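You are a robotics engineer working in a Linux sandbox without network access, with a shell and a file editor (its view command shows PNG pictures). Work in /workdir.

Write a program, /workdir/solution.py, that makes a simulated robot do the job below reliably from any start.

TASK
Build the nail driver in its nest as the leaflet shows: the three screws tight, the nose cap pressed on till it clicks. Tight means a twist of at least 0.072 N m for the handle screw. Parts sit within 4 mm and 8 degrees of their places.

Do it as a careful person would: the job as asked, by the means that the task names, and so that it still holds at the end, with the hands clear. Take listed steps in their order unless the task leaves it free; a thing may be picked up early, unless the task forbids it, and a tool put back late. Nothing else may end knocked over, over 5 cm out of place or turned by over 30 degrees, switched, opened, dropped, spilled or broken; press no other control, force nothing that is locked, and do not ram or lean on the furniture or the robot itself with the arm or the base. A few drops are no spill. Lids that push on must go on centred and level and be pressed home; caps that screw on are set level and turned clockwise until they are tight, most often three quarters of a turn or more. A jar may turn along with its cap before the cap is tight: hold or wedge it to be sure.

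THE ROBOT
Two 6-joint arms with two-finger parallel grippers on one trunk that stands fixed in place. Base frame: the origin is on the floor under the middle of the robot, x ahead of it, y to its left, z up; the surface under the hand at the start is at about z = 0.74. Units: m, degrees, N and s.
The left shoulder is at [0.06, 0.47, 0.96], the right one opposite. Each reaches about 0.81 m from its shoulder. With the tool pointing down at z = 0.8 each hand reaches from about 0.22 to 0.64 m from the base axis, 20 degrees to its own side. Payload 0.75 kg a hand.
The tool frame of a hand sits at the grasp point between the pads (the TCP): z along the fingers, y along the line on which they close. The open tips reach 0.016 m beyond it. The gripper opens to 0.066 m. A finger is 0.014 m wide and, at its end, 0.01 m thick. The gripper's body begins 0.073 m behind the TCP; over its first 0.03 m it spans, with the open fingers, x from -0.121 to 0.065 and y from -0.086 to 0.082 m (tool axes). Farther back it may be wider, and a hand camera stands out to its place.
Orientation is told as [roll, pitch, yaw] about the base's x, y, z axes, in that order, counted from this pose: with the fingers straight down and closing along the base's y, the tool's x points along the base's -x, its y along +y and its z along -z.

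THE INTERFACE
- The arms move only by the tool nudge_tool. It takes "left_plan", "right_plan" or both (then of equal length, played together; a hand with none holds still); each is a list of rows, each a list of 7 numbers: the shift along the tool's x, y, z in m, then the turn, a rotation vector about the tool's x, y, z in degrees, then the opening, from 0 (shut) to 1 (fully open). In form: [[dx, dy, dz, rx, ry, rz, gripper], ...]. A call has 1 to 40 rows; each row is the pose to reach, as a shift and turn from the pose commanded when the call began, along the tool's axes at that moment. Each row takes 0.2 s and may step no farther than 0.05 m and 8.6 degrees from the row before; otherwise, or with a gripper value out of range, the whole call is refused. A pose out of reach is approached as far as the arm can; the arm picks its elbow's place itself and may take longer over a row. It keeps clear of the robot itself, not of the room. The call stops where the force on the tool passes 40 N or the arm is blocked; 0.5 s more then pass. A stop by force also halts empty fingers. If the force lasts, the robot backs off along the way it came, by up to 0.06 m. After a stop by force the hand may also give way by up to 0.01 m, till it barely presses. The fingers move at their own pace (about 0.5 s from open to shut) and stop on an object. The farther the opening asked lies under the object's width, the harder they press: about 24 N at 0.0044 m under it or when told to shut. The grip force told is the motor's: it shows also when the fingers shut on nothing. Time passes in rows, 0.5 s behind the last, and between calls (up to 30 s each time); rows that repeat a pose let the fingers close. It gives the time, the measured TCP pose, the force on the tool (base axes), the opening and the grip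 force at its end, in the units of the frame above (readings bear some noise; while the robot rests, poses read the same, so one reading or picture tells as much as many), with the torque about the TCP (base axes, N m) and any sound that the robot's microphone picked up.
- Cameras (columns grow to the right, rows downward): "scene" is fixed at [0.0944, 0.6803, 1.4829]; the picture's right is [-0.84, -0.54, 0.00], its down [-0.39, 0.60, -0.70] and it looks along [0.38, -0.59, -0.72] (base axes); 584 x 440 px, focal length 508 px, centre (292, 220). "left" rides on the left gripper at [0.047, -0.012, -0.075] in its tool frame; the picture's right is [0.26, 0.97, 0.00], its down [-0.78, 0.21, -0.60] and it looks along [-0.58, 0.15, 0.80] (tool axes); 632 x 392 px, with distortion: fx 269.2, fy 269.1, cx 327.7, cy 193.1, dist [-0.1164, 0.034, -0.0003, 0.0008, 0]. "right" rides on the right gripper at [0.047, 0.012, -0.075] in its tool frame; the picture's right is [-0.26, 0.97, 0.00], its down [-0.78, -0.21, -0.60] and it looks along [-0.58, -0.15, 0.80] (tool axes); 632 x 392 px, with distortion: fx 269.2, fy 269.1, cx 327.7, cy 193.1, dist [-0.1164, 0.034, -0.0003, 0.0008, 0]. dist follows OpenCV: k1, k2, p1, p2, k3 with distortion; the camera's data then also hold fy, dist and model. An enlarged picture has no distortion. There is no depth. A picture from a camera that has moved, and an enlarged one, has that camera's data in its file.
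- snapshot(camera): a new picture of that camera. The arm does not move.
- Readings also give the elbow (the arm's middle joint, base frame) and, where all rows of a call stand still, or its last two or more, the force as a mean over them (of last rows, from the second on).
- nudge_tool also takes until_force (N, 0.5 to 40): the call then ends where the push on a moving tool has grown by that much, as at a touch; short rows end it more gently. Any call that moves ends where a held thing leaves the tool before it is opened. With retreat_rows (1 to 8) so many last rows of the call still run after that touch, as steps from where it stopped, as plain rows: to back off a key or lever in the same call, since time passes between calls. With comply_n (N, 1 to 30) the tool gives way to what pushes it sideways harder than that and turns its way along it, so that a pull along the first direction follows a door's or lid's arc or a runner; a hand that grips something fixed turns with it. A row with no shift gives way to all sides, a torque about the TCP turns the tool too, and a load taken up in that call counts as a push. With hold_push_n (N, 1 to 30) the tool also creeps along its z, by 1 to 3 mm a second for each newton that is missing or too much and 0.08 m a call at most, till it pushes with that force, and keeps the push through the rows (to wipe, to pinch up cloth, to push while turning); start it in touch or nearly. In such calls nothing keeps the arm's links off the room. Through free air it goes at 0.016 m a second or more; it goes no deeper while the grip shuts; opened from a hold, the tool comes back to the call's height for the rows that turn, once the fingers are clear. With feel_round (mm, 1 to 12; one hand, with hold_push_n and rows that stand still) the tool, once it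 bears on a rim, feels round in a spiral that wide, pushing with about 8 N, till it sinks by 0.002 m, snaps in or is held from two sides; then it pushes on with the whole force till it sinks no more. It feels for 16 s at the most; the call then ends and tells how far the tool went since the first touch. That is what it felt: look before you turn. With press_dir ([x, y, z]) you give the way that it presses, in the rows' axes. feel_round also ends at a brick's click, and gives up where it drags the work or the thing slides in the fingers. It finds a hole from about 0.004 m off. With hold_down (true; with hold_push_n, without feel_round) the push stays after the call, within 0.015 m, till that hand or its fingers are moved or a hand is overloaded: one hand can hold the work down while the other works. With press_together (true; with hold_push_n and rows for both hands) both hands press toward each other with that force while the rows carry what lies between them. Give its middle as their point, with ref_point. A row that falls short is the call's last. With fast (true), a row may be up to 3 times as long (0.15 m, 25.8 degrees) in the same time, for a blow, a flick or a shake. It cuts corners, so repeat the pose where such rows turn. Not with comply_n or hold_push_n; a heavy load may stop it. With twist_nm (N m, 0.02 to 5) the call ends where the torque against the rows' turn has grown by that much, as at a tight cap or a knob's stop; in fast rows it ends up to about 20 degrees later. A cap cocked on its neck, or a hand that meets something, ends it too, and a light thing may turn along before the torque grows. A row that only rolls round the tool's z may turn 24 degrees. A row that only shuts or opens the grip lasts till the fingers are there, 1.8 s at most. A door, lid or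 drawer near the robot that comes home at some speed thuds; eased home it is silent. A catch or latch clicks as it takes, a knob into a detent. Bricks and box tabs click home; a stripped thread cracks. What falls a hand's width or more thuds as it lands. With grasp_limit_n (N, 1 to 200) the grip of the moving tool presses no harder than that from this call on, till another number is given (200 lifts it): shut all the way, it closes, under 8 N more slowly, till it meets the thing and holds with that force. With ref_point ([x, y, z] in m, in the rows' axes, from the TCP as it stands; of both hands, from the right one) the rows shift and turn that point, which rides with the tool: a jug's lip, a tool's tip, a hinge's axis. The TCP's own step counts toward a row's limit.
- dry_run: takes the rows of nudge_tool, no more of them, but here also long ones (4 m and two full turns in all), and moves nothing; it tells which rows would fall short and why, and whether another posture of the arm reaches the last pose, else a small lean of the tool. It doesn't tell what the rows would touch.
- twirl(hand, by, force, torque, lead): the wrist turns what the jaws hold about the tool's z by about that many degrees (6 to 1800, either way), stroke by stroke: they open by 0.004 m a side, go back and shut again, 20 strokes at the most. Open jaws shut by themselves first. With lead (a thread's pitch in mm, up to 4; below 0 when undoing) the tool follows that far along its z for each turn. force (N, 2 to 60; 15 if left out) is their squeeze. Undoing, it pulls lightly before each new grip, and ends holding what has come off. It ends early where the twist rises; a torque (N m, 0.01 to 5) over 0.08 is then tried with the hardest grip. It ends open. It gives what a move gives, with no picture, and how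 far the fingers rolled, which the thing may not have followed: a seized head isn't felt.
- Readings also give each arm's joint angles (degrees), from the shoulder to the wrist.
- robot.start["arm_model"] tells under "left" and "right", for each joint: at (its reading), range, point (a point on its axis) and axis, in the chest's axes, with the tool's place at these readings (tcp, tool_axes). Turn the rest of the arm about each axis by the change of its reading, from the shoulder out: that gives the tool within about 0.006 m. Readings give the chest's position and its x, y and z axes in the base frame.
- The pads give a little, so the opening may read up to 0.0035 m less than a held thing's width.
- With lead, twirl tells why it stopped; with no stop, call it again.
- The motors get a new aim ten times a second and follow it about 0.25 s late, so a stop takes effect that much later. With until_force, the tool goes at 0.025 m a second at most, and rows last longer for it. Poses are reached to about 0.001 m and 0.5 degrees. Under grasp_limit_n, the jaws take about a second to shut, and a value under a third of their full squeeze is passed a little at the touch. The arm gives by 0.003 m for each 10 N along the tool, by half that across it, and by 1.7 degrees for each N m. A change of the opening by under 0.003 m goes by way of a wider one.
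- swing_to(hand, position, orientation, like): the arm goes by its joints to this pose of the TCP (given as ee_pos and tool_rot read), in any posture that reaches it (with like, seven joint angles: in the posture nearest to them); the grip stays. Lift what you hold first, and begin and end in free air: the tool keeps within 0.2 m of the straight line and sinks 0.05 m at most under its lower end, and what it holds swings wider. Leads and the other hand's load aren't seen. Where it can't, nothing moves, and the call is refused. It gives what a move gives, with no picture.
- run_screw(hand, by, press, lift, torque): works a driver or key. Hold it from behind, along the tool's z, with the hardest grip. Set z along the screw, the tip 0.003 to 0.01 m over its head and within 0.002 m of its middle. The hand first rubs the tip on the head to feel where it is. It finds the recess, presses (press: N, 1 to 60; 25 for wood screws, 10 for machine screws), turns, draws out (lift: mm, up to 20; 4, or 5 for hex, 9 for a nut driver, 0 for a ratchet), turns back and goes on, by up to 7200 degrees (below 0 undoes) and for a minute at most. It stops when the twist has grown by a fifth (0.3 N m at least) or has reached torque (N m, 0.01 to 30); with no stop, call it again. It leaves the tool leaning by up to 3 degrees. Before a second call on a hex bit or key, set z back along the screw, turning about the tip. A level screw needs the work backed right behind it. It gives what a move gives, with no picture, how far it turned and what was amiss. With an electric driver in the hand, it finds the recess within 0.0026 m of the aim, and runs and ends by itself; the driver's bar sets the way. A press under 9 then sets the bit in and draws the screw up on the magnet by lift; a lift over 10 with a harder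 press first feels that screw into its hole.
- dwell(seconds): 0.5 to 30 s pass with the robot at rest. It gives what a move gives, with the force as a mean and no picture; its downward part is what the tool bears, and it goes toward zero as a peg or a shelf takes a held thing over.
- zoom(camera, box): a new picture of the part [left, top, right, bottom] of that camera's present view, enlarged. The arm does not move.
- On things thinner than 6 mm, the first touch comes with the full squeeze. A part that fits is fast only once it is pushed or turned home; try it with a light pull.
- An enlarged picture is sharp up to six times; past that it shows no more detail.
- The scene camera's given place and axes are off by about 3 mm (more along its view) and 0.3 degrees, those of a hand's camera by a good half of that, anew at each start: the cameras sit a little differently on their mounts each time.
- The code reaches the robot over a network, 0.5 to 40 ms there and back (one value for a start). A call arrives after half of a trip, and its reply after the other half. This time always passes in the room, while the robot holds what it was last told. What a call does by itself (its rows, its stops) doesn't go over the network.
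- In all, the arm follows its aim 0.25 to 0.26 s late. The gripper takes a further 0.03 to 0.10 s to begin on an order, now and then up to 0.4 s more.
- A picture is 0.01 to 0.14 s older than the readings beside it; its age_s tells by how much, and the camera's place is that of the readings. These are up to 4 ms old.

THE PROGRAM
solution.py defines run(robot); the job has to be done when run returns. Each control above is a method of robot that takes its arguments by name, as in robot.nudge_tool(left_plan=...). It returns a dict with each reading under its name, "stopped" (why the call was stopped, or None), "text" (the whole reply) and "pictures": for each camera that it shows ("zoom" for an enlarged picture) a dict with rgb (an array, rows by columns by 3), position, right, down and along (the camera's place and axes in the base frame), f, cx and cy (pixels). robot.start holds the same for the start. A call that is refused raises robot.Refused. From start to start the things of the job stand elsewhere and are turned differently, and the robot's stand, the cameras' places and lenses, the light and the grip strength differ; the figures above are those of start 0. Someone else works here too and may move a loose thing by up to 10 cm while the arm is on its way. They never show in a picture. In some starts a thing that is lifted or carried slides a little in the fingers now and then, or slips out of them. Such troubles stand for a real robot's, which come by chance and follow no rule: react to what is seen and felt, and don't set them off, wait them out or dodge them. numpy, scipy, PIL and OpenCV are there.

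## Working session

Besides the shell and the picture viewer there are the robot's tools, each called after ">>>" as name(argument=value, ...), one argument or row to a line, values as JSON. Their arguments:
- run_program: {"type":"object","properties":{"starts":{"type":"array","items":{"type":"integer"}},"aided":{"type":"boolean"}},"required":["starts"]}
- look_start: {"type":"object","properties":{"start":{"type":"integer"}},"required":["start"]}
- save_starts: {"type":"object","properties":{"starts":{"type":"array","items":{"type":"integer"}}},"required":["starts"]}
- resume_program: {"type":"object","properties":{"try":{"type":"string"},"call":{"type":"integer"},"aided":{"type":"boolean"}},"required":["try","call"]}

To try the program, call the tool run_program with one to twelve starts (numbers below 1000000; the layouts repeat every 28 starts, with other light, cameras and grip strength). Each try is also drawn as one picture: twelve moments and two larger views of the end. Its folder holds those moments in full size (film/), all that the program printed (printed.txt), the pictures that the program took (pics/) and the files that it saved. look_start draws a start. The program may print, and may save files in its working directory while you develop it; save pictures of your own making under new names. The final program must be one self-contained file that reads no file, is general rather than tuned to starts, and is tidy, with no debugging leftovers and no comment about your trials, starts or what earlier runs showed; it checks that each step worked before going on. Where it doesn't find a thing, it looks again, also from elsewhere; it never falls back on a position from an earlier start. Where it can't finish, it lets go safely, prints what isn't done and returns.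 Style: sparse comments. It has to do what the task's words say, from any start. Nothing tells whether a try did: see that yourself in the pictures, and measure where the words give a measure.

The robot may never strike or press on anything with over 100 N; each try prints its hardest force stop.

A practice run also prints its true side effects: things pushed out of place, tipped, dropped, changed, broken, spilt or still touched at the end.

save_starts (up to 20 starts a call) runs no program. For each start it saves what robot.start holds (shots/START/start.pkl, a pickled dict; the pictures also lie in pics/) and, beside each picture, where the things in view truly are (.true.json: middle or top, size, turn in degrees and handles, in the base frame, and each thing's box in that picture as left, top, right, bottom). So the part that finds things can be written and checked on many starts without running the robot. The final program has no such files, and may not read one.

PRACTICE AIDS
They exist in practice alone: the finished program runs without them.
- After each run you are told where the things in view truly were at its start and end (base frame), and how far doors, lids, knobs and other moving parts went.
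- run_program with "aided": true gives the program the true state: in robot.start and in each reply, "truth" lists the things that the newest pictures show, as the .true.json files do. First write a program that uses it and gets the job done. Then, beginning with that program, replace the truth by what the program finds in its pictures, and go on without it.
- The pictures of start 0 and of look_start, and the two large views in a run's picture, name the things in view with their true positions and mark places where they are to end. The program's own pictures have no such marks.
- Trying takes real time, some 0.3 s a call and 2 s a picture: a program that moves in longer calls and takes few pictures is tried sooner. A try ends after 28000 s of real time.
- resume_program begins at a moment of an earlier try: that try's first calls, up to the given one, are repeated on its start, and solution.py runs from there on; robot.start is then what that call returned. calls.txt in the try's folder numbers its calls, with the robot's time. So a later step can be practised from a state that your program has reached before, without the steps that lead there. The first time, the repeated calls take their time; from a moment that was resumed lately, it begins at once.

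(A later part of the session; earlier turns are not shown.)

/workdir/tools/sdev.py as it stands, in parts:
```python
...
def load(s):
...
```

```bash
cd /workdir; cat src/f_bench.py src/i_plan.py
```

```text
# ---------------------------------------------------------------- the bench

MAP_CORNER, MAP_SIZE = np.array([0.0, -0.8]), np.array([1000, 1600])
WIDENINGS, CEILING = (1, 3, 21), 1.3
SIGHT = unit(np.array([-0.4, 0, 0.92]))
Shot = namedtuple('Shot', 'arm angles width picture')


def raised(T, mm, way=Z):
    return frame(p=way * mm * MM) @ T


def unsure(view, pose, move, tilt):
    """The covariance of a pose, as it seems from a camera whose own is known to so many mm and degrees."""
    return carried(inv(view.pose) @ pose, spread(move, tilt))


def loose(shape, pose, move, spin):
    """The covariance of the pose of a thing that may have slid by so many mm and turned by so many degrees."""
    return carried(frame(p=-apply(pose, shape.middle)) @ pose, spread([move, move, 0.2], [0.2, 0.2, spin]))


def turned(shape, pose, angles):
    middle = apply(pose, shape.middle)
    return [flat(*middle, a * DEG) @ frame(p=-middle) @ pose for a in angles]


def rested(shape, pose, seen):
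    """The pose, slid and turned about the upright to where the shape was seen."""
    a, b = apply(pose, shape.middle), apply(seen, shape.middle)
    return flat(b[0], b[1], a[2], heading(seen @ inv(pose))) @ frame(p=-a) @ pose


def relief(thing):
    """The thing's heights on a grid of 1 mm: the grid's window, and the heights in it at each widening."""
    if thing.relief[0] is not thing.pose:
        corners = (apply(thing.pose, thing.shape.corners)[:, :2] - MAP_CORNER) / MM
        low = np.clip(np.int32(corners.min(axis=0)) - 11, 0, MAP_SIZE - 1)
        high = np.clip(np.int32(corners.max(axis=0)) + 13, 1, MAP_SIZE)
        window = slice(low[0], high[0]), slice(low[1], high[1])
        xy = np.moveaxis(np.mgrid[window], 0, -1) * MM + MAP_CORNER
        heights = np.max([s.top(thing.pose, xy) for s in thing.shape.solids], axis=0)
        thing.relief = thing.pose, (window, [cv2.dilate(np.float32(heights), np.ones((n, n))) for n in WIDENINGS])
    return thing.relief[1]


class Terrain:
    """How high things stand over the table, as they are and widened for safety."""

    def __init__(self, things, floor):
        self.floor = floor
        self.exact, self.near, self.wide = maps = np.full((3, *MAP_SIZE), TABLE, np.float32)
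        maps[:, :160, 570:1030] = np.linspace(4, TABLE, 160)[:, None]
        for (rows, columns), heights in (relief(t) for t in things if t.pose is not None):
            maps[:, rows, columns] = np.maximum(maps[:, rows, columns], heights)

    @staticmethod
    def at(heights, P):
        cells = np.clip(np.int32((P[..., :2] - MAP_CORNER) / MM + 0.5), 0, MAP_SIZE - 1)
        return heights[cells[..., 0], cells[..., 1]]

    def sunk(self, heights, T, points):
        """How many mm the points must rise to be clear."""
        P = apply(T, points)
        return (self.at(heights, P) - P[:, 2]).max() / MM

    def finger_lift(self, T, width, heights=None):
        points = FINGER_POINTS + np.sign(FINGER_POINTS[:, 1:2]) * Y * width / 2 * MM
        return self.sunk(self.near if heights is None else heights, T, points)

    def body_lift(self, arm, T, heights=None):
        heights = self.wide if heights is None else heights
        return max(self.sunk(heights, T, PALM_POINTS) + 3, self.sunk(heights, arm.forearm(T), FOREARM_POINTS) + 10)

    def flight_lift(self, arm, T, opening=None):
        """How far the hand, with what it holds, must rise to move about freely."""
        width = opening or (arm.width if arm.held else arm.opening)
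        lifts = [self.body_lift(arm, T) + 8, self.finger_lift(T, width, self.wide) + 12,
                 (self.floor - apply(T, TIP * MM)[2]) / MM + 8]
        if arm.held:
            lifts += [self.sunk(self.wide, T @ arm.hold, arm.held.points) + 12,
                      (self.floor - apply(T @ arm.hold, arm.held.points)[:, 2].min()) / MM + 4]
        return max(lifts)


class Bench:
    """Both arms and all that is known of the table."""

    def __init__(self, robot):
        self.robot = robot
        self.arms = self.left, self.right = Arm(robot, 'left'), Arm(robot, 'right')
        self.nest, self.board, self.stand = Thing('nest', NEST), Thing('board', BOARD), Thing('screw stand', STAND)
        self.rack, self.leaflet = Thing('screwdriver block', RACK), Thing('leaflet', LEAFLET)
        self.parts = make_parts()
        self.halves, self.screws = [self.parts[0], self.parts[7]], self.parts[8:11]
        self.ram, self.spring, self.cap, self.driver = self.parts[3:5] + self.parts[11:]
        self.things = [self.nest, self.board, self.stand, self.rack, self.leaflet, *self.parts]
        self.shots, self.sightings = [], []
        self.active, self.watcher, self.floor, self.edge = None, None, 1.01, 0.0
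        self.random = np.random.default_rng(0)

    def part(self, name):
        return next(t for t in self.things if t.name == name)

    def terrain(self, *without):
        return Terrain([t for t in self.things if t not in without], self.floor)

    def on_table(self, xy):
        """Whether places lie on this station's part of the table."""
        if self.nest.pose is None:
            return xy[..., 0] > self.edge
        return (xy[..., 0] > self.edge + 0.006) & (abs(xy[..., 1] - self.nest.middle[1] + 0.035) < 0.47)

    def other(self, arm):
        return self.left if arm is self.right else self.right

    def hop(self, arm, start, goal, terrain):
        """A path up, over and down between two poses, no higher than it must be; empty if there is none."""
        ups = np.maximum([terrain.flight_lift(arm, T) for T in (start, goal)], 0)
        for _ in range(8):
            a, b = raised(start, ups[0]), raised(goal, ups[1])
            if max(a[2, 3], b[2, 3]) > CEILING:
                break
            path = arm.sweep(b, a)
            poses = [arm.forward(q) for q in path]
            lifts = [terrain.flight_lift(arm, T) for T in poses]
            if max(lifts) < 2:
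                rise = arm.straight(a, 0.025, start) + [arm.inverse(a)] if ups[0] > 2 else []
                return rise + path + (path[-1:] * 2 + arm.straight(goal, 0.02, b) if ups[1] > 2 else [])
            worst = poses[np.argmax(lifts)][2, 3] + max(lifts) * MM
            ups = np.maximum(ups, (worst - np.array([start[2, 3], goal[2, 3]])) / MM + 2)
        return []

    def way(self, arm, goal):
        """A free path to a pose, if need be by way of another one high up."""
        terrain, start = self.terrain(), arm.pose
        path = self.hop(arm, start, goal, terrain)
        for _ in range(60):
            if path:
                return path
            place = np.array([0.38, -arm.side * 0.3, 1.1]) + self.random.normal(size=3) * (0.05, 0.1, 0.02)
            via = frame(rot(Z * self.random.uniform(-np.pi, np.pi)) @ DOWN, place)
            if arm.reaches(via, 5):
                legs = self.hop(arm, start, via, terrain), self.hop(arm, via, goal, terrain)
                path = all(legs) and legs[0] + legs[1]
        raise Blocked('no free way for the %s arm' % arm.name)

    def travel(self, arm, goal, opening=None):
        """Takes a hand to a pose; its opening changes only once the fingers are clear."""
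        if self.active not in (None, arm):
            self.park(self.active)
        self.active = arm
        if opening is not None and opening != arm.opening:
            terrain = self.terrain()
            lift = terrain.finger_lift(arm.pose, arm.width, terrain.wide)
            if lift > 0:
                arm.go(raised(arm.pose, lift + 12))
            arm.opening = opening
        for _ in range(4):
            arm.follow(self.way(arm, goal))
            if norm(arm.miss(goal)) < 25:
                return
            log('BLOCKED', arm.name, arm.miss(goal), '%.3f' % arm.stretch(goal))
            arm.go(raised(arm.pose, 20))
        raise Blocked('the %s arm is blocked' % arm.name)

    def park(self, arm):
        self.active = arm
        self.travel(arm, frame(DOWN, (0.3, -arm.side * 0.5, 1.1)))
        self.active = None

    def outlooks(self, arm, point, distance, count, lean):
        """Hand poses, drawn at random, from which the camera looks at a point."""
        leans = Rotation.from_rotvec(self.random.normal(size=(count, 3)) * (lean, lean, 0))
        turns = Rotation.from_rotvec(np.outer(self.random.uniform(-np.pi, np.pi, count), Z))
        poses = np.tile(np.eye(4), (count, 1, 1))
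        poses[:, :3, :3] = R = (leans * turns).as_matrix() @ DOWN
        poses[:, :3, 3] = point - R @ (SIGHT * distance + arm.mount[:3, 3])
        return poses, R @ SIGHT, arm.strain(poses) - np.sum(R * arm.pose[:3, :3], axis=(1, 2)) / 4

    def vantage(self, arm, point, distance, choice=400):
        """A free pose from which the hand's camera looks down at a point; less choice gives more variety."""
        terrain = self.terrain()
        for _ in range(12):
            poses, sights, cost = self.outlooks(arm, point, distance, choice, 0.35)
            for k in np.argsort(cost + 20 * sights[:, 2])[:np.isfinite(cost).sum()]:
                if arm.reaches(poses[k], 12) and terrain.flight_lift(arm, poses[k], SPAN) < 0:
                    return poses[k]
            distance *= 1.05
        return None

    def side_path(self, worker, points, tools, across):
        """A path for the free hand to where it sees the points from the side, with the worker at these poses."""
        arm, terrain, point = self.other(worker), self.terrain(), points.mean(axis=0)
        taken = cKDTree(np.vstack([worker.body(T) for T in tools]))
        own = unit(point - (tools[0] @ worker.mount)[:3, 3])
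        blockers = [(shape, inv(tools[0])) for shape in (PALM, fingers(worker.width))]
        blockers += [(t.shape, inv(t.pose)) for t in self.things if t.pose is not None]
        draws = [(d, *self.outlooks(arm, point, d, 500, 0.55)) for d in (0.18, 0.21, 0.25, 0.3)]
        poses = np.vstack([draw[1] for draw in draws])
        cost = np.concatenate([strain / 3 + 4 * (sights @ own) ** 2 + ((sights[:, 2] + 0.5) / 0.2) ** 2 + 20 * d
                               + 8 * (sights @ across) ** 2 for d, _, sights, strain in draws])

        def apart(T):
            return taken.query(arm.body(T), distance_upper_bound=0.04)[0].min() > 0.035

        def in_sight(T):
            eye = apply(T, arm.mount[:3, 3])
            return not (OPEN.hides(arm.mount[:3, 3], apply(inv(T), points), 6 * MM).any()
                        or any(shape.hides(apply(back, eye), apply(back, points), MM).any() for shape, back in blockers))

        for T in poses[np.argsort(cost)[:min(np.isfinite(cost).sum(), 400)]]:
            if arm.reaches(T, 10) and in_sight(T) and apart(T) and terrain.flight_lift(arm, T, SPAN) < 0:
                path = self.way(arm, T)
                if all(apart(arm.forward(q)) for q in path):
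                    return path
        return None

    @contextmanager
    def watching(self, worker, points, tools, across=np.zeros(3)):
        """Has the free hand watch the points for a while."""
        arm, path = self.other(worker), self.side_path(worker, points, tools, across)
        home, arm.opening = arm.joints, SPAN
        if path:
            arm.follow(path)
            self.watcher = arm
        try:
            yield
        finally:
            self.watcher = None
            for _ in range(3 if path else 0):
                if not arm.follow(path[np.argmin(norm(path - arm.joints, axis=1))::-1] + [home])['stopped']:
                    break

    def shot(self, arm, points=None, margin=20):
        """A picture from a hand, enlarged round the points (with a margin in mm) if any are given."""
        camera = arm.pose @ arm.mount
        box = np.array([130, 0, 530, 248])
        if points is not None:
            P = apply(inv(camera), points)
            depth = max(np.median(P[:, 2]), 0.06)
            uv = P[:, :2] / np.maximum(P[:, 2:], 0.02)
            r2 = np.minimum(np.sum(uv ** 2, axis=1, keepdims=True), 2)
            uv = np.clip(269 * uv * (1 - 0.116 * r2 + 0.034 * r2 ** 2) + (328, 193), 0, (632, 392))
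            share = ((np.ptp(uv, axis=0) + 2 * margin * MM * 269 / depth) / (632, 392)).max()
            half = np.array([316, 196]) * np.clip(max(share, 0.05 / depth), 0.17, 0.9)
            middle = np.clip((uv.min(axis=0) + uv.max(axis=0)) / 2, half, (632, 392) - half)
            box = np.r_[middle - half, middle + half]
        return Shot(arm, arm.angles, arm.width, arm.picture(box))

    def view(self, arm, points, margin):
        return self.recall(self.shot(arm, points, margin))

    def recall(self, shot):
        """The view that a shot gives, with all that is known by now."""
        arm = shot.arm
        hand = arm.forward(shot.angles + arm.offsets)
        blockers = [(fingers(shot.width), hand)] + [(t.shape, t.pose) for t in self.things if t.pose is not None]
        blockers += [(a.held.shape, a.pose @ a.hold) for a in self.arms if a.held]
        if arm is self.watcher:
            worker = self.other(arm)
            blockers += [(fingers(worker.width), worker.pose), (PALM, worker.pose)]
        return View(shot.picture, hand @ arm.mount, blockers)

    def find_fingers(self, arm, shots):
        """Corrects the camera's place on the hand by the open fingers, which alone stay sharp in the mean of the shots."""
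        shots = [shot for shot in shots if shot.arm is arm]
        mean = np.uint8(np.mean([shot.picture['rgb'] for shot in shots], axis=0))
        view, shape = View({**shots[0].picture, 'rgb': mean}, arm.mount), fingers(np.median([shot.width for shot in shots]))
        cov = carried(inv(arm.mount), spread([2, 2, 4], 0.17))
        fits = [view.fit(shape, np.eye(4), cov, 6, view.search(shape, [shift(z=z)], 30)[1]) for z in range(-9, 10, 3)]
        T, _, share = max(fits, key=lambda fit: fit[2])
        log('fingers', arm.name, np.array([f[2] for f in fits]), untwist(T)[:3] / MM)
        if share > 0.6:
            arm.mount = inv(T) @ arm.mount

    def sight_nest(self, shot):
        """Looks for the nest in a shot, and calibrates on it if it shows well."""
        view, pose = self.recall(shot), self.nest.pose
        known = sum(s[0] is shot.arm for s in self.sightings)
        cov = unsure(view, pose, 10, 3)
        seen = view.track(NEST, turned(NEST, pose, range(-12, 13, 6) if known < 3 else [0]), cov, 50 if known < 3 else 20)[0]
        seen, cov, share = view.fit(NEST, pose, cov, 4, seen)
        if share > 0.75:
            seen = inv(view.pose) @ seen
            weight = inv(np.linalg.cholesky(2 * cov + carried(seen, spread(0.6, 0.12))))
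            self.sightings.append((shot.arm, shot.angles, seen, weight))
            self.calibrate()

    def calibrate(self):
        """Fits the joints' offsets and the nest's place to all sightings."""
        def place(x):
            return flat(*x[12:14], TABLE + PLATE, x[14])

        def misses(x):
            out = [x[:12] / np.tile([1.5, 1, 1, 3, 2, 4], 2) / DEG]
            for arm, angles, seen, weight in self.sightings:
                offsets = x[:6] if arm is self.left else x[6:12]
                miss = weight @ untwist(inv(arm.forward(angles + offsets) @ arm.mount @ seen) @ place(x))
                out.append(miss / (1 + miss @ miss / 30) ** 0.25)
            return np.concatenate(out)

        start = np.r_[self.left.offsets, self.right.offsets, self.nest.pose[:2, 3], heading(self.nest.pose)]
        x = least_squares(misses, start, x_scale=0.01, ftol=1e-3).x
        self.left.offsets, self.right.offsets, self.nest.pose = x[:6], x[6:12], place(x)

# ---------------------------------------------------------------- choosing grasps

Stance = namedtuple('Stance', 'cost tool spin gap lift')
Move = namedtuple('Move', 'cost arm grasp pick places')


def way_out(T):
    """The steepest direction in which the fingers can leave what is between them."""
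    return unit(Z - T[2, 1] * T[:3, 1])


def stance(arm, pose, spins, grasp, terrain, gaps, drop=0.0, run_up=0.0):
    """The easiest way for an arm to have a part in this grasp at this pose, or up to `drop` mm over it.

    The hand must also have room `run_up` mm farther along the part.
    """
    tools = pose @ spins @ grasp.pose
    costs, best = arm.strain(tools), None
    for k in np.argsort(costs)[:np.isfinite(costs).sum()]:
        if best and best.cost < costs[k]:
            break
        T, before = tools[k], raised(tools[k], run_up, pose[:3, 0])
        if not (arm.reaches(T, 4) and arm.reaches(raised(before, 45), 2)):
            continue
        for gap in gaps:
            lift = max(terrain.finger_lift(raised(T, h, way_out(T)), grasp.width + 2 * gap) for h in (0, 8, 20)) + 1
            cost = costs[k] + 0.3 * (gaps[0] - gap) + max(lift, 0) * 1.5 / max(drop, 1)
            if (lift <= drop and (not best or cost < best.cost)
                    and all(terrain.body_lift(arm, raised(tool, max(lift, 0))) < 0 for tool in (T, before))):
                best = Stance(cost, T, spins[k], gap, max(lift, 0))
    return best


def estimates(arm, grasps, pose, spins, picking):
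    """For each grasp, the least strain of holding a part at this pose."""
    tools = np.array([g.skew @ g.pose if picking else g.pose for g in grasps])
    return arm.strain((pose @ spins)[:, None] @ tools).min(axis=0)


def ranked(arms, part, grasps, pose, goals):
    """(least cost, arm, grasp) for all ways to take a part from a pose to goals, the easiest first."""
    options = []
    for arm in arms:
        least = estimates(arm, grasps, pose, part.spins, True)
        least += sum(estimates(arm, grasps, goal, part.plays, False) for goal in goals)
        options += [(cost + g.cost, arm, g) for cost, g in zip(least, grasps)]
    return sorted(options, key=lambda o: o[0])


def plan(arms, part, grasps, goals, terrain, drop=0.0):
    """The easiest way to take a part from where it lies and hold it at each of the goals, or None."""
    best, limit, run_up = None, np.inf, part.route[0][0] - part.route[-1][0]
    for least, arm, grasp in ranked(arms, part, grasps, part.pose, goals):
        if least >= limit:
            break
        gaps = (min(6, (SPAN - grasp.width) / 2), 3) if grasp.skew is STRAIGHT else (10,)
        stances = [stance(arm, part.pose, part.spins @ grasp.skew, grasp, terrain, gaps, 0 if part.cradled else 2.5)]
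        for goal in goals:
            stances.append(stances[-1] and stance(arm, goal, part.plays, grasp, terrain, (3,), drop, run_up))
        if stances[-1] and grasp.cost + sum(s.cost for s in stances) < limit:
            limit = grasp.cost + sum(s.cost for s in stances)
            best = Move(limit, arm, grasp, stances[0], stances[1:])
    return best
```

```bash
cd /workdir; cat src/e_parts.py src/h_search.py
```

```text
# ---------------------------------------------------------------- the things
# The nest's frame: x from the handle's rear to its nose, z up from the plate, the grip toward -y.

HALF = 17
HOLES = [(9.3, -6), (132.1, -28), (25.3, -93.8)]
PEGS = [(9.3, 10), (117, -28)]
PINS = [(-5.4, 0), (30, 25.4), (120, 25.4), (155.4, 14.5), (155.4, -14.5), (85, -25.4), (3.6, -86), (46.4, -86)]
BOLTS = [(85, -105.5), (186.4, -105.5), (186.4, -51.5)]
POCKETS = [(41.1, 61.8), (66, 74.7), (79, 105.7), (109.8, 132.1), (136.3, 143)]
NEST = Shape([block((-17, 202.7), (-121.9, 36.1), (-1.2, -0.9), GREY), block((186.5, 199), (-15.5, 15.5), (0, 13))]
             + [lathe([(0, 4.8), (7, 4.8), (11.3, 2.9)], DARK, Z, (x, y, 0)) for x, y in PINS]
             + [lathe([(0, 7), (4, 7)], None, Z, (x, y, 0)) for x, y in BOLTS], surfaces=1)
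BOARD = Shape([block((-120, 120), (-56, 56), (0, 8), ANY)]
              + [block((x - 5, x + 5), (14, 41), (8, 18)) for x in (-100, -24)]
              + [block((x - a, x + a), (y - b, y + b), (8, 10.4)) for x, y, a, b in (
                  (-83, -32, 22, 10), (-4, -32, 18, 10), (51, -32, 7, 11), (96, -32, 6, 8), (87, 27.5, 17, 11))], surfaces=1)
SOCKETS = [(-48, 0), (-8, 0), (32, 0)]
STAND = Shape([block((-74.7, 74.7), (-24, 24), (0, 21), ANY)], [Rim(circle((*at, 21.5), 3), look=DARK) for at in SOCKETS])
RACK = Shape([block((-38, 38), (-34.5, 126.5), (-6, 60), ANY),
              lathe([(86, 12), (169, 15), (175, 14), (183, 10)], GOLD, Z, (0, 90, 0))])
LEAFLET = Shape([Solid([(x, y, z) for x, z in ((-1, 0), (154, 280), (200, 0)) for y in (-210, 210)])],
                [Rim([(45, 210, 85), (0, 210, 5), (0, -210, 5), (45, -210, 85)], (-.87, 0, .5), GREY, False)])


def shell(height, bevels):
    return [slab(xs, ys, (0, height), radii, bevels, RED) for xs, ys, radii in (
        ((0, 149.7), (-19.9, 19.9), (5.5, 4.5, 4.5, 5.5)), ((9, 41), (-104.7, 0), (7.3, 7.3, 0, 0)),
        ((109.7, 140.7), (-36.8, 0), (6.2, 6.2, 0, 0)))]


def pegged_half():
    sides = [[(18.2, 0), (18.2, 11.2), (32.9, 11.2), (32.9, 9.2), (41.1, 9.2)]]
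    sides += [[(a, 9.2), (a, 16.8), (b, 16.8), (b, 9.2)] for a, b in POCKETS]
    lines = [np.array(line)[::-s] * (1, s) for line in sides for s in (1, -1)]
    slot = np.array([(41, 10.4), (37.9, 10.4), (37.9, 16.8), (29.1, 16.8), (29.1, 4.8), (12, 4.8)])
    lines.append(np.vstack([slot, slot[::-1] * (1, -1)]) + (0, -39.9))
    lines.append([(12.2, -83.6), (37.9, -83.6), (37.9, -59.9), (12.2, -59.9), (12.2, -83.6)])
    rims = [Rim(level(line, HALF), look=DARK, closed=False) for line in lines]
    rims += [Rim(circle((*at, HALF), 2.7), look=DARK) for at in HOLES]
    pegs = [lathe([(HALF, 2.4), (HALF + 5, 2)], None, Z, (*at, 0)) for at in PEGS]
    return Shape(shell(HALF, (3, 0)) + pegs, rims)


CLOSED = Shape(shell(2 * HALF, (3, 3)), [Rim(circle((*at, 2 * HALF), 3.1), look=DARK) for at in HOLES])
HEAD = Shape([lathe([(0, 4.4), (2.6, 4.4), (4, 3.5)], METAL, Z)], [Rim(circle((0, 0, 4), 2.9))])
RESTING, RECESS = 4.6, 2.0


def rod(look, *steps):
    """A turned part from (start, end, radius) steps."""
    return Shape([lathe([(a, r - 0.7), (a + 0.7, r), (b - 0.7, r), (b, r - 0.7)], look) for a, b, r in steps])


# A grasp's skew is how the part turns as the fingers shut on it.
STRAIGHT = np.eye(4)
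Grasp = namedtuple('Grasp', 'pose width cost skew', defaults=[STRAIGHT])


def pinches(at, across, width, depth, cost=0.0, leans=range(-45, 46, 5)):
    """Grasps round a point, with the fingers' lowest corner `depth` mm below it."""
    grasps = []
    for y, lean in itertools.product((across, -across), leans):
        R = rot(y * lean * DEG) @ np.c_[np.cross(Z, y), y, -Z]
        slope = -R[2, 0]
        along = np.clip(7 * slope, -3.5, 3.5)
        p = at - R @ (TIP + along * X) - Z * (depth - slope * (5 * np.sign(slope) - along))
        grasps.append(Grasp(frame(R, p * MM), width, cost))
    return grasps


class Thing:
    """Something on the table; its pose is None while unknown."""

    def __init__(self, name, shape):
        self.name, self.shape, self.pose = name, shape, None
        self.relief = None, []

    @property
    def middle(self):
        return apply(self.pose, self.shape.middle)


class Part(Thing):
    """A loose part. It belongs at `home`, gets there by `route` (mm along the nest and up) and may fall `drop` mm.

    It looks alike when turned about `axis`, if it has one.
    """

    def __init__(self, name, shape, home, grasps, route, drop=1.0, axis=None, weight=0.0, cradle=None):
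        super().__init__(name, shape)
        self.home, self.grasps, self.route, self.drop = shift(*home), grasps, route, drop
        self.axis, self.weight, self.cradle, self.spares = axis, weight, cradle, list(grasps)
        self.spins = self.plays = np.array([np.eye(4)] if axis is None else [turn(axis, a) for a in range(0, 360, 5)])
        self.points, self.lead, self.size = shape.cloud(6), shape.middle, np.ptp(shape.corners) / MM
        self.fitted, self.cradled, self.sought, self.trail = False, cradle is not None, False, None
        self.look = next((s.look for s in shape.solids if s.look), DARK)
        self.rests, self.room, self.sway, self.tight = [(np.eye(4), range(0, 360, 12))], (-3.5, 3.5), 4, False
        self.slack = 3.7 if axis is None else 4.2


def make_parts():
    def half(name, shape, z):
        grasps = pinches((58, 0, HALF), Y, 40, 10) + pinches((70, 0, HALF), Y, 40, 10, 0.1)
        grasps += pinches((98, 0, HALF), Y, 40, 10, 0.6) + pinches((25, -66, HALF), X, 32, 10, 1.5)
        grasps += pinches((125, -8.5, HALF), Y, 57, 10, 3) + pinches((25, -98, HALF), X, 32, 10, 3)
        part = Part(name, shape, (0, 0, z), grasps, [(0, 16), (0, 0)], weight=0.7)
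        for a in (-24, -12, 12, 24):
            skew = shift(64) @ turn(Z, a) @ shift(-64)
            part.spares += [g._replace(skew=skew) for g in pinches((64, 0, HALF), Y, 40, 10, 1 + abs(a) / 24)]
        return part

    def round_part(name, shape, home, width, holds, route, drop, cradle, weight=0.0):
        grasps = sum((pinches((x, 0, 0), Y, width, depth, cost) for x, depth, cost in holds), [])
        return Part(name, shape, (*home, HALF), grasps, route, drop, X, weight, shift(*cradle))

    drilled = Shape(shell(HALF, (0, 3)), [Rim(circle((*at, HALF), 3.1), look=DARK) for at in HOLES])
    buffer = Shape([lathe([(-7, 9.8), (-5.8, 11), (5.8, 11), (7, 9.8)], METAL)])
    tee = [(11.1, 9.6), (-5.7, 9.6), (-5.7, 15.5), (-11.8, 15.5)]
    button = Shape([slab((-12, -5.5), (-15.7, 15.7), (-7, 7), [0.8] * 4, (0.5, 0.5), BLACK),
                    slab((-8, 11.3), (-9.8, 9.8), (-7, 7), [0.8] * 4, (0.5, 0.5), BLACK)],
                   [Rim([(x, s * y, s * 7) for x, y in tee + [(x, -y) for x, y in tee[::-1]]], s * Z, BLACK) for s in (1, -1)])
    screw = Shape([lathe([(-24.9, 1.7), (-24.1, 2.3), (0, 2.3)], CHROME, Z), Solid(HEAD.corners / MM, CHROME)], HEAD.rims)
    cap = Shape([lathe([(-17, 10.7), (-16.7, 11), (15.7, 11), (17, 9.7)], CHROME)],
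                [Rim(circle((x, 0, 0), r, X), s * X, CHROME) for x, r, s in ((-17, 8.5, -1), (-8.2, 11, -1), (-9.2, 11, 1), (17, 4.5, 1))])
    cross = np.vstack([apply(turn(Z, a), [(5.1, -1.2, 220), (5.1, 1.2, 220), (1.2, 1.2, 220)]) for a in (0, 90, 180, 270)])
    pads = [Rim([(s * 20.7, s * y, z) for y, z in ((-12.9, 126), (12.9, 126), (12.9, 190), (-12.9, 190))], s * X, PAD)
            for s in (1, -1)]
    driver = Shape([slab((-20.7, 20.7), (-20.7, 20.7), (112.3, 220), [6.4] * 4, (5.6, 5.6), GREEN),
                    block((-3.6, 3.6), (-30.5, -10), (98.5, 105.5), RED), block((-3.6, 3.6), (10, 21), (98.5, 105.5)),
                    lathe([(86, 7), (94, 14.2), (112.3, 14.2)], DARK, Z), lathe([(0, 1), (7, 3), (86, 3.4)], None, Z)],
                   [Rim(cross, look=LIGHT), *pads])
    screw_grasps = pinches((0, 0, 1), Y, 9, 4, 0, range(-45, 1, 5))
    lying = [Grasp(turn(Y, -90) @ g.pose, 9, 1.0) for g in pinches((0, 0, 0), Y, 9, 3, 0, range(-20, 41, 5))]
    screw_grasps += [g for g in lying if g.pose[2, 0] < 0 and g.pose[2, 2] < -0.49]
    parts = [
        half('pegged half', pegged_half(), 0),
        round_part('tube', rod(METAL, (-67.5, 24, 8.5), (-55.7, -50.1, 12.9), (0, 67.5, 6.8)), (192.5, 0), 17,
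               [(-18, 5, 0), (-12, 5, 0.1), (0, 5, 0.5), (14, 5, 1)], [(0, 14), (0, 0)], 2, (-37.5, 27.5, 22), 1.3),
        round_part('buffer', buffer, (25.5, 0), 22, [(0, 2, 0)], [(2, 13), (2, 7), (-1, 7), (-0.5, 2)], 6.5, (51, -32, 19)),
        round_part('ram', rod(GOLD, (-26.5, 17.4, 8.75), (0, 26.5, 3.8)), (97, 0), 17.5,
               [(-6, 3, 0), (-11, 3, 0.6), (-1, 3, 0.6)], [(-3.5, 12), (-3.5, 0)], 6, (-78, -32, 17), 0.9),
        round_part('ram spring', Coil(36.4, 7.8, 1, 7), (51.3, 0), 18,
               [(-2, 3, 0), (-8, 3, 0.5), (4, 3, 0.5)], [(0, 21), (0, 0)], 6, (-4, -32, 17)),
        round_part('button spring', Coil(16, 3.95, 0.55, 6), (20.8, -39.9), 9, [(0, 1, 0)], [(2, 10), (2, 3.5)], 5, (96, -32, 12.5)),
        Part('button', button, (42.8, -39.9, HALF),
             pinches((5, 0, 7), Y, 20, 6) + pinches((3, 0, 7), Y, 20, 5, 0.2) + pinches((-9, 0, 7), Y, 32, 5, 0.6),
             [(7, 15), (7, 9), (-0.7, 9), (-0.7, 0)], 2),
        half('drilled half', drilled, HALF),
        *[Part('screw', screw, (*at, 2 * HALF), screw_grasps, [(0, 28), (0, 21.5), (0, 11)], 12, Z) for at in HOLES],
        round_part('cap', cap, (254, 0), 22, [(4, 4, 0), (0, 4, 0.3)], [(31, 0), (16, 0)], 0, (87, 27.5, 19)),
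        Part('driver', driver, (0, 0, 0), pinches((0, 0, 142), Y, 41, 4, 0, (60, 65, 70)), [(0, 0)], weight=2.5),
    ]
    cap = parts[-2]
    cap.lead, cap.slack, cap.sway, cap.room, cap.look = -17 * MM * X, 3, 1.2, (-3, 19), METAL
    for part in parts[2], parts[4], parts[5]:
        part.plays = np.concatenate([part.spins, turn(Z, 180) @ part.spins])
    for part, length in (parts[2], 14), (parts[3], 53), (cap, 34):
        part.spares += pinches((0, 0, 0), X, length, 3, 1, [0])
    cap.spares += pinches((0, 0, 0), Y, 22, 2, 0.8)
    parts[1].rests = [(turn(Y, 2.5), range(0, 360, 5))]
    parts[2].rests += [(turn(Y, 90), [0])]
    cap.rests += [(turn(Y, a), [0]) for a in (90, -90)]
    parts[7].route = [(0, 16), (0, 7), (0, 0)]
    parts[3].room, parts[4].room, parts[5].room = (-9, 13), (-4, 13), (-3.5, 7)
    parts[6].spares += pinches((-0.3, 0, 7), X, 23.3, 8, 0.3)
    parts[-1].plays, parts[-1].lead = parts[-3].spins, np.zeros(3)
    for part in parts:
        if part.name == 'screw':
            part.lead, part.slack, part.spares = -25 * MM * Z, 3, screw_grasps + lying
            part.rests = [(np.eye(4), [0]), (turn(Y, 85.5), range(0, 360, 20))]
    return parts

SURE = 0.6


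class Searcher(Bench):
    """Looks round the table."""

    def shoot(self, arm, point, distance, choice=400, points=None, margin=20):
        """Goes to look at a point and takes a shot; None if the arm cannot get a view of it."""
        pose = self.vantage(arm, np.asarray(point), distance, choice)
        if pose is None:
            return None
        self.travel(arm, pose, SPAN)
        return self.shot(arm, points, margin)

    def nearer(self, point):
        return min(self.arms, key=lambda a: norm(a.shoulder - point) - 0.04 * (a is self.active))

    def overview(self, jog=0.0):
        spots = [(x + jog, y + jog, TABLE) for k, y in enumerate(np.arange(0.36, -0.5, -0.16))
                 for x in (0.32, 0.48, 0.64)[::(-1) ** k]] + [(0.52, -0.45 + jog, 0.85), (0.45, -0.3 + jog, 0.85)]
        shots = [self.shoot(self.left if y > -0.03 else self.right, (x, y, z), 0.39) for x, y, z in spots]
        return [shot for shot in shots if shot]

    def first_look(self):
        """Calibrates the cameras and the arms, and finds everything."""
        for arm in self.arms:
            arm.settle()
        self.park(self.right)
        driver = self.driver
        for jog in (0, 0.05, -0.05):
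            self.shots += self.overview(jog)
            for arm in self.arms:
                self.find_fingers(arm, self.shots)
            survey = Survey(self, self.shots)
            if self.nest.pose is None:
                self.edge = survey.table_edge()
                self.nest.pose = survey.find_nest()
            if self.nest.pose is None:
                continue
            for k in survey.best_views(NEST, self.nest.pose, 12):
                self.sight_nest(self.shots[k])
            survey = Survey(self, self.shots)
            self.leaflet.pose, driver.pose = survey.find_leaflet(), survey.find_driver()
            if self.leaflet.pose is not None and driver.pose is not None:
                break
        if self.nest.pose is None or driver.pose is None:
            raise Failed('the nest or the screwdriver was not found')
        if self.leaflet.pose is None:
            self.leaflet.pose = flat(self.nest.middle[0] + 0.25, self.nest.middle[1], TABLE, 0)
        self.rack.pose, self.floor = driver.pose, TABLE + 0.09
        for arm in (self.right, self.left):
            self.tune(arm)
        self.take_stock(self.shots)
        self.floor = TABLE + 0.04

    def tune(self, arm):
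        """Finishes an arm's calibration with near views of the nest."""
        for distance in np.linspace(0.28, 0.19, 6):
            shot = self.shoot(arm, self.nest.middle, distance, 12, apply(self.nest.pose, NEST.corners), 15)
            if shot:
                self.shots.append(shot)
                self.sight_nest(shot)

    def take_stock(self, shots):
        """Finds all that is missing in these shots."""
        if self.driver.pose is None and not self.held(self.driver):
            self.driver.pose = Survey(self, shots).find_driver()
            self.rack.pose = self.rack.pose if self.driver.pose is None else self.driver.pose
        if self.board.pose is None and any(p.cradled for p in self.parts):
            self.board.pose = Survey(self, shots).find_board()
        for part in self.missing():
            if part.cradled:
                part.pose = None if self.board.pose is None else self.board.pose @ part.cradle
            elif part in self.halves:
                part.pose = Survey(self, shots).find_part(part)
        if self.stand.pose is None:
            self.stand.pose = Survey(self, shots).find_stand()
        small = [p for p in self.missing() if not p.cradled and p not in (*self.halves, self.driver)]
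        for name in dict.fromkeys(p.name for p in small):
            alike, tried, doubtful = [p for p in small if p.name == name], [], [(0.5, None)]
            centre = alike[0].shape.middle
            for poses in Survey(self, shots).candidates(alike[0], 7)[:10]:
                middle = apply(poses[0], centre)
                if alike and all(norm(point - middle) > 0.02 for point in tried):
                    score, pose = self.inspect(alike[0], middle)
                    tried.append(middle if score < 0.5 else apply(pose, centre))
                    if score > SURE:
                        alike.pop(0).pose = pose
                    elif name != 'screw':
                        doubtful.append((score, pose))
            if alike:
                alike[0].pose = max(doubtful, key=lambda found: found[0])[1]

    def held(self, part):
        return any(arm.held is part for arm in self.arms)

    def missing(self):
        return [p for p in self.parts if p.pose is None and not p.fitted and not self.held(p)]

    def lying(self, survey, part, point):
        """The poses round a point in which a part may lie, clear of what else is there."""
        terrain = self.terrain(part)
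        others = [p.middle for p in self.parts if p is not part and p.pose is not None and p.name == part.name]
        others = cKDTree(np.vstack([apply(self.nest.pose, level(PINS + BOLTS, 0) * MM), *others])[:, :2])

        def free(P):
            buried = terrain.at(terrain.exact, P) - P[:, 2] > max(2, part.size / 20) * MM
            return buried.mean() < 0.03 and others.query(P[:, :2])[0].min() > 4 * MM

        return [T for T in survey.scan(part, point, max(14 + part.size / 6, part.size / 2)) if free(apply(T, part.points))]

    def inspect(self, part, point, again=True):
        """Looks closely for a small part round a point; gives how well it shows, and where."""
        arm, size = self.nearer(point), part.size
        shots = [self.shoot(arm, point, max(0.2, 2.2 * size * MM), choice, point[None], 30 + 0.6 * size) for choice in (200, 8, 8)]
        survey = Survey(self, [shot for shot in shots if shot])
        poses = self.lying(survey, part, point) if survey.views else []
        found = survey.best(part.shape, [[T] for T in poses], 3)
        if part.cradle is not None and self.board.pose is not None and survey.views:
            cradle = self.board.pose @ part.cradle
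            if norm((apply(cradle, part.shape.middle) - point)[:2]) < 0.02 + size / 3 * MM:
                score, pose = survey.examine(part.shape, [cradle], 8)
                found = max(found, (score + 0.12, pose), key=lambda fit: fit[0])
        for v in survey.views if found[1] is not None else (): show(v, part, found[1], found[0])
        log('inspect', part.name, point / MM, len(poses), '%.2f' % found[0], found[1] is not None and (apply(found[1], part.shape.middle) / MM, found[1][2, :3].round(1)))
        if again and 0.47 < found[0] <= SURE:
            return max(found, self.inspect(part, apply(found[1], part.shape.middle), False), key=lambda fit: fit[0])
        return found

    def find(self, part, trail):
        """Looks for a part round the places where it last was, then all over the table."""
        log('FIND', part.name, (trail / MM).ravel())
        part.cradled, part.sought = part.cradled and not part.sought, True
        if not part.cradled and part not in (*self.halves, self.driver):
            part.pose = None
            score, pose = self.inspect(part, np.r_[trail[0, :2], TABLE + 0.015])
            if score > SURE:
                part.pose = pose
                return
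        near = trail.mean(axis=0)
        for jog in (None, 0.04, -0.04):
            for thing in [self.board] + [p for p in self.parts if p.cradled] if part.cradled else [part]:
                thing.pose = None
            if jog is None:
                spots = [(near[0] + x, near[1] + y, TABLE) for x, y in ((0, 0), (.07, 0), (0, .08), (-.07, 0), (0, -.08))]
                shots = [shot for shot in (self.shoot(self.nearer(near), spot, 0.34) for spot in spots) if shot]
            else:
                shots = self.overview(jog)
            if shots:
                self.take_stock(shots)
            if part.pose is not None:
                return
        raise Failed('the %s was not found' % part.name)
```

```bash
cd /workdir; python3 - <<'E'
import json,glob
for f in sorted(glob.glob('shots/2/pics/*.true.json'))[:3]:
    d=json.load(open(f))
    print(f)
    for t in (d if isinstance(d,list) else d.get('things',d)):
        if 'driver' in t['name'] or 'screw' in t['name']: print(t)
E
ls runs | tail -12; grep -h "press\|tip\|rise" runs/043_start226/log.txt | cut -c1-190 | head -50
```

```text
shots/2/pics/000_left.true.json
{'name': 'handle screw', 'centre': [0.334, -0.094, 0.76], 'size': [0.009, 0.009, 0.029], 'yaw': -95.0, 'tilt': 0, 'foot_top_z': [0.746, 0.775], 'box': [204, -14, 220, -2]}
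{'name': 'handle screw', 'centre': [0.303, -0.22, 0.754], 'size': [0.009, 0.009, 0.029], 'yaw': 96.0, 'tilt': 0, 'foot_top_z': [0.74, 0.769]}
{'name': 'handle screw', 'centre': [0.353, -0.034, 0.76], 'size': [0.009, 0.009, 0.029], 'yaw': 18.0, 'tilt': 0, 'foot_top_z': [0.746, 0.775], 'box': [260, 24, 271, 35]}
{'name': 'electric cross screwdriver', 'centre': [0.397, -0.429, 0.899], 'size': [0.042, 0.042, 0.134], 'yaw': -100.0, 'tilt': 0, 'foot_top_z': [0.832, 0.966]}
{'name': 'cross screwdriver', 'centre': [0.485, -0.445, 0.837], 'size': [0.031, 0.027, 0.183], 'yaw': -100.0, 'tilt': 1, 'foot_top_z': [0.746, 0.929]}
{'name': 'screwdriver block', 'centre': [0.442, -0.437, 0.775], 'size': [0.076, 0.16, 0.07], 'yaw': -100.0, 'tilt': 0, 'foot_top_z': [0.74, 0.81]}
shots/2/pics/000_right.true.json
{'name': 'handle screw', 'centre': [0.334, -0.094, 0.76], 'size': [0.009, 0.009, 0.029], 'yaw': -95.0, 'tilt': 0, 'foot_top_z': [0.746, 0.775]}
{'name': 'handle screw', 'centre': [0.303, -0.22, 0.754], 'size': [0.009, 0.009, 0.029], 'yaw': 96.0, 'tilt': 0, 'foot_top_z': [0.74, 0.769]}
{'name': 'handle screw', 'centre': [0.353, -0.034, 0.76], 'size': [0.009, 0.009, 0.029], 'yaw': 18.0, 'tilt': 0, 'foot_top_z': [0.746, 0.775]}
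{'name': 'electric cross screwdriver', 'centre': [0.397, -0.429, 0.899], 'size': [0.042, 0.042, 0.134], 'yaw': -100.0, 'tilt': 0, 'foot_top_z': [0.832, 0.966], 'box': [128, 88, 245, 190]}
{'name': 'cross screwdriver', 'centre': [0.485, -0.445, 0.837], 'size': [0.031, 0.027, 0.183], 'yaw': -100.0, 'tilt': 1, 'foot_top_z': [0.746, 0.929], 'box': [240, 160, 260, 226]}
{'name': 'screwdriver block', 'centre': [0.442, -0.437, 0.775], 'size': [0.076, 0.16, 0.07], 'yaw': -100.0, 'tilt': 0, 'foot_top_z': [0.74, 0.81], 'box': [195, 48, 296, 184]}
shots/2/pics/000_scene.true.json
{'name': 'handle screw', 'centre': [0.334, -0.094, 0.76], 'size': [0.009, 0.009, 0.029], 'yaw': -95.0, 'tilt': 0, 'foot_top_z': [0.746, 0.775], 'box': [277, 247, 282, 260]}
{'name': 'handle screw', 'centre': [0.303, -0.22, 0.754], 'size': [0.009, 0.009, 0.029], 'yaw': 96.0, 'tilt': 0, 'foot_top_z': [0.74, 0.769], 'box': [255, 298, 260, 311]}
{'name': 'handle screw', 'centre': [0.353, -0.034, 0.76], 'size': [0.009, 0.009, 0.029], 'yaw': 18.0, 'tilt': 0, 'foot_top_z': [0.746, 0.775], 'box': [288, 228, 293, 240]}
{'name': 'electric cross screwdriver', 'centre': [0.397, -0.429, 0.899], 'size': [0.042, 0.042, 0.134], 'yaw': -100.0, 'tilt': 0, 'foot_top_z': [0.832, 0.966], 'box': [293, 308, 335, 396]}
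{'name': 'cross screwdriver', 'centre': [0.485, -0.445, 0.837], 'size': [0.031, 0.027, 0.183], 'yaw': -100.0, 'tilt': 1, 'foot_top_z': [0.746, 0.929], 'box': [374, 348, 404, 416]}
{'name': 'screwdriver block', 'centre': [0.442, -0.437, 0.775], 'size': [0.076, 0.16, 0.07], 'yaw': -100.0, 'tilt': 0, 'foot_top_z': [0.74, 0.81], 'box': [281, 371, 410, 440]}
042_start217
042_start218
043_start226
043_start229
043_start238
043_start239
043_start241
043_start242
043_start245
043_start246
043_start247
043_start251
517 1438s rise 0.69 [-0.05  0.33  4.48] T[0, 1, 4] t0 y163.0
517 1439s rise 0.61 [0.34 0.13 9.18] T[0, 1, 4] t0 y163.0
564 1551s rise 0.73 [0.04 0.29 4.32] T[0, 0, 4] t0 y-179.0
564 1552s rise 0.76 [-0.71  0.32  5.66] T[0, 0, 4] t0 y-179.0
601 1655s rise 0.72 [ 0.03 -0.16  4.67] T[0, 0, 4] t0 y109.0
601 1656s rise 0.80 [ 0.08 -0.13  5.4 ] T[0, 0, 4] t0 y109.0
671 1813s press 7 [-0.96 -0.76] [-1.12 -1.32  3.14] B[-1.  0.] z4 sz4 ax[0.0, 0.0] turn -608 yaw -71 ([], [4.6, 4.9, -6.6]) [0.38, -0.03, 0.21]
673 1827s press 7 [0.18 0.71] [0.3  1.36 5.28] B[0. 0.] z3 sz2 ax[0.0, 0.0] turn -1283 yaw -23 ([], [0.0, -1.1, -5.0]) [0.01, 0.07, 0.23]
675 1842s press 7 [-0.93 -0.54] [-1.12 -0.99  6.48] B[0. 0.] z1 sz0 ax[0.0, 0.0] turn -2062 yaw -82 ([], [2.0, 1.2, -6.4]) [0.25, 0.05, 0.22]
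677 1855s press 7 [0.28 0.9 ] [-0.2   1.02  5.87] B[0. 0.] z2 sz-0 ax[0.0, -0.01] turn -2521 yaw 95 ([], [-3.8, -2.2, -3.5]) [0.01, 0.0, 0.13]
679 1865s press 9 [-1.22 -0.41] [-0.83 -0.5   7.21] B[0. 0.] z1 sz-0 ax[0.01, 0.0] turn -2585 yaw 35 (['heard: click'], [12.6, 8.0, -2.8]) [-0.3, 0.21, 0.45]
681 1874s press 10 [2.12 1.13] [1.16 1.41 5.83] B[ 0. -1.] z3 sz-0 ax[-0.01, 0.0] turn -2856 yaw 30 ([], [-11.8, -8.2, -2.8]) [-0.22, -0.2, -0.18]
683 1884s press 11 [-2.27  0.31] [0.11 0.29 9.3 ] B[0. 0.] z1 sz-0 ax[0.02, 0.0] turn -3312 yaw 30 ([], [10.8, 6.9, -5.6]) [-0.15, 0.31, 0.21]
685 1887s tip [-1.23 -0.46  0.32] [0.85] [ 1.18 -0.01 -0.65 -0.07  0.36  0.44]
687 1893s rise 0.92 [-0.18  0.01  0.35] T[0, 1, -1] t0 y30.0
742 1993s press 7 [-0.98 -0.65] [-1.27 -1.26  1.6 ] B[0. 0.] z5 sz4 ax[-0.02, -0.01] turn -3681 yaw -174 ([], [0.8, -0.3, -7.8]) [0.38, -0.25, 0.09]
744 2001s press 7 [0.21 0.03] [-0.62  0.15  2.97] B[-1.  0.] z4 sz4 ax[-0.03, -0.01] turn -4088 yaw 142 ([], [-1.3, -1.3, -7.1]) [0.1, -0.08, 0.06]
746 2009s press 7 [-0.62  0.28] [-0.41  0.07  4.27] B[0. 0.] z3 sz2 ax[-0.02, -0.01] turn -4664 yaw -73 ([], [-1.3, -1.4, -6.6]) [0.27, -0.01, 0.1]
748 2019s press 7 [0.06 0.11] [-0.36  0.15  6.07] B[1. 0.] z1 sz0 ax[-0.03, -0.01] turn -5462 yaw -148 ([], [5.5, 3.2, -7.9]) [0.18, -0.09, 0.29]
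750 2028s press 9 [-1.69 -0.3 ] [-1.08 -1.44  6.32] B[0. 0.] z2 sz-0 ax[-0.02, -0.01] turn -5896 yaw 106 ([], [2.6, 0.0, -6.4]) [-0.18, -0.08, -0.05]
752 2037s press 10 [ 1.49 -0.12] [1.17 0.41 7.84] B[0. 0.] z2 sz-0 ax[-0.03, -0.01] turn -6300 yaw 94 ([], [-2.3, -2.5, -3.4]) [-0.14, 0.03, 0.13]
754 2045s press 11 [-1.41 -0.14] [-2.12 -0.57  8.71] B[0. 0.] z2 sz-0 ax[-0.02, -0.01] turn -6700 yaw 91 ([], [5.3, 2.2, -9.2]) [0.17, -0.06, 0.25]
758 2054s tip [-2.01 -0.32  1.3 ] [0.86 0.91] [ 1.72 -0.01 -0.85 -0.14  0.3   0.36]
760 2059s rise 0.65 [-0.4   0.24 -0.18] T[0, 0, -1] t0 y91.0
814 2154s press 7 [-0.82 -0.23] [-0.18 -0.19  1.99] B[ 0. -1.] z5 sz4 ax[0.01, 0.01] turn -7242 yaw -40 ([], [4.8, 5.5, -8.1]) [0.29, 0.06, 0.11]
816 2161s press 7 [-0.17 -0.08] [ 0.05 -0.82  3.64] B[0. 0.] z3 sz2 ax[0.0, 0.0] turn -8000 yaw -77 ([], [0.3, 0.5, -7.3]) [0.34, -0.17, -0.06]
818 2170s press 7 [-0.13 -0.09] [ 0.05 -0.13  5.25] B[0. 0.] z2 sz0 ax[0.0, 0.01] turn -8793 yaw -149 ([], [2.5, 4.0, -5.5]) [0.16, -0.01, 0.04]
820 2178s press 7 [-0.92 -0.67] [-0.49 -1.56  5.01] B[0. 0.] z2 sz-0 ax[0.0, 0.01] turn -9213 yaw 30 ([], [1.8, 6.9, -5.3]) [0.25, -0.05, -0.21]
822 2186s press 9 [1.22 0.82] [-0.46  1.33  5.87] B[0. 0.] z1 sz0 ax[-0.02, 0.0] turn -9611 yaw 26 ([], [-7.6, -5.5, -4.4]) [-0.09, -0.27, -0.09]
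824 2194s press 10 [-1.45 -1.46] [-0.2  -2.03  7.65] B[0. 0.] z1 sz-0 ax[0.01, 0.01] turn -9970 yaw 26 ([], [7.2, 5.8, -5.2]) [0.04, 0.23, 0.29]
826 2201s press 11 [0.99 2.19] [-0.59  2.56  7.2 ] B[0. 0.] z1 sz0 ax[-0.01, -0.01] turn -10244 yaw 23 ([], [-7.9, -7.0, -5.1]) [0.34, 0.03, 0.24]
830 2208s tip [-0.65 -0.19  0.32] [0.89 0.67] [ 1.91 -0.04 -1.15  0.18  0.99 -0.25]
832 2213s rise 0.65 [ 0.09 -0.23 -0.07] T[0, -1, -1] t0 y23.0
```

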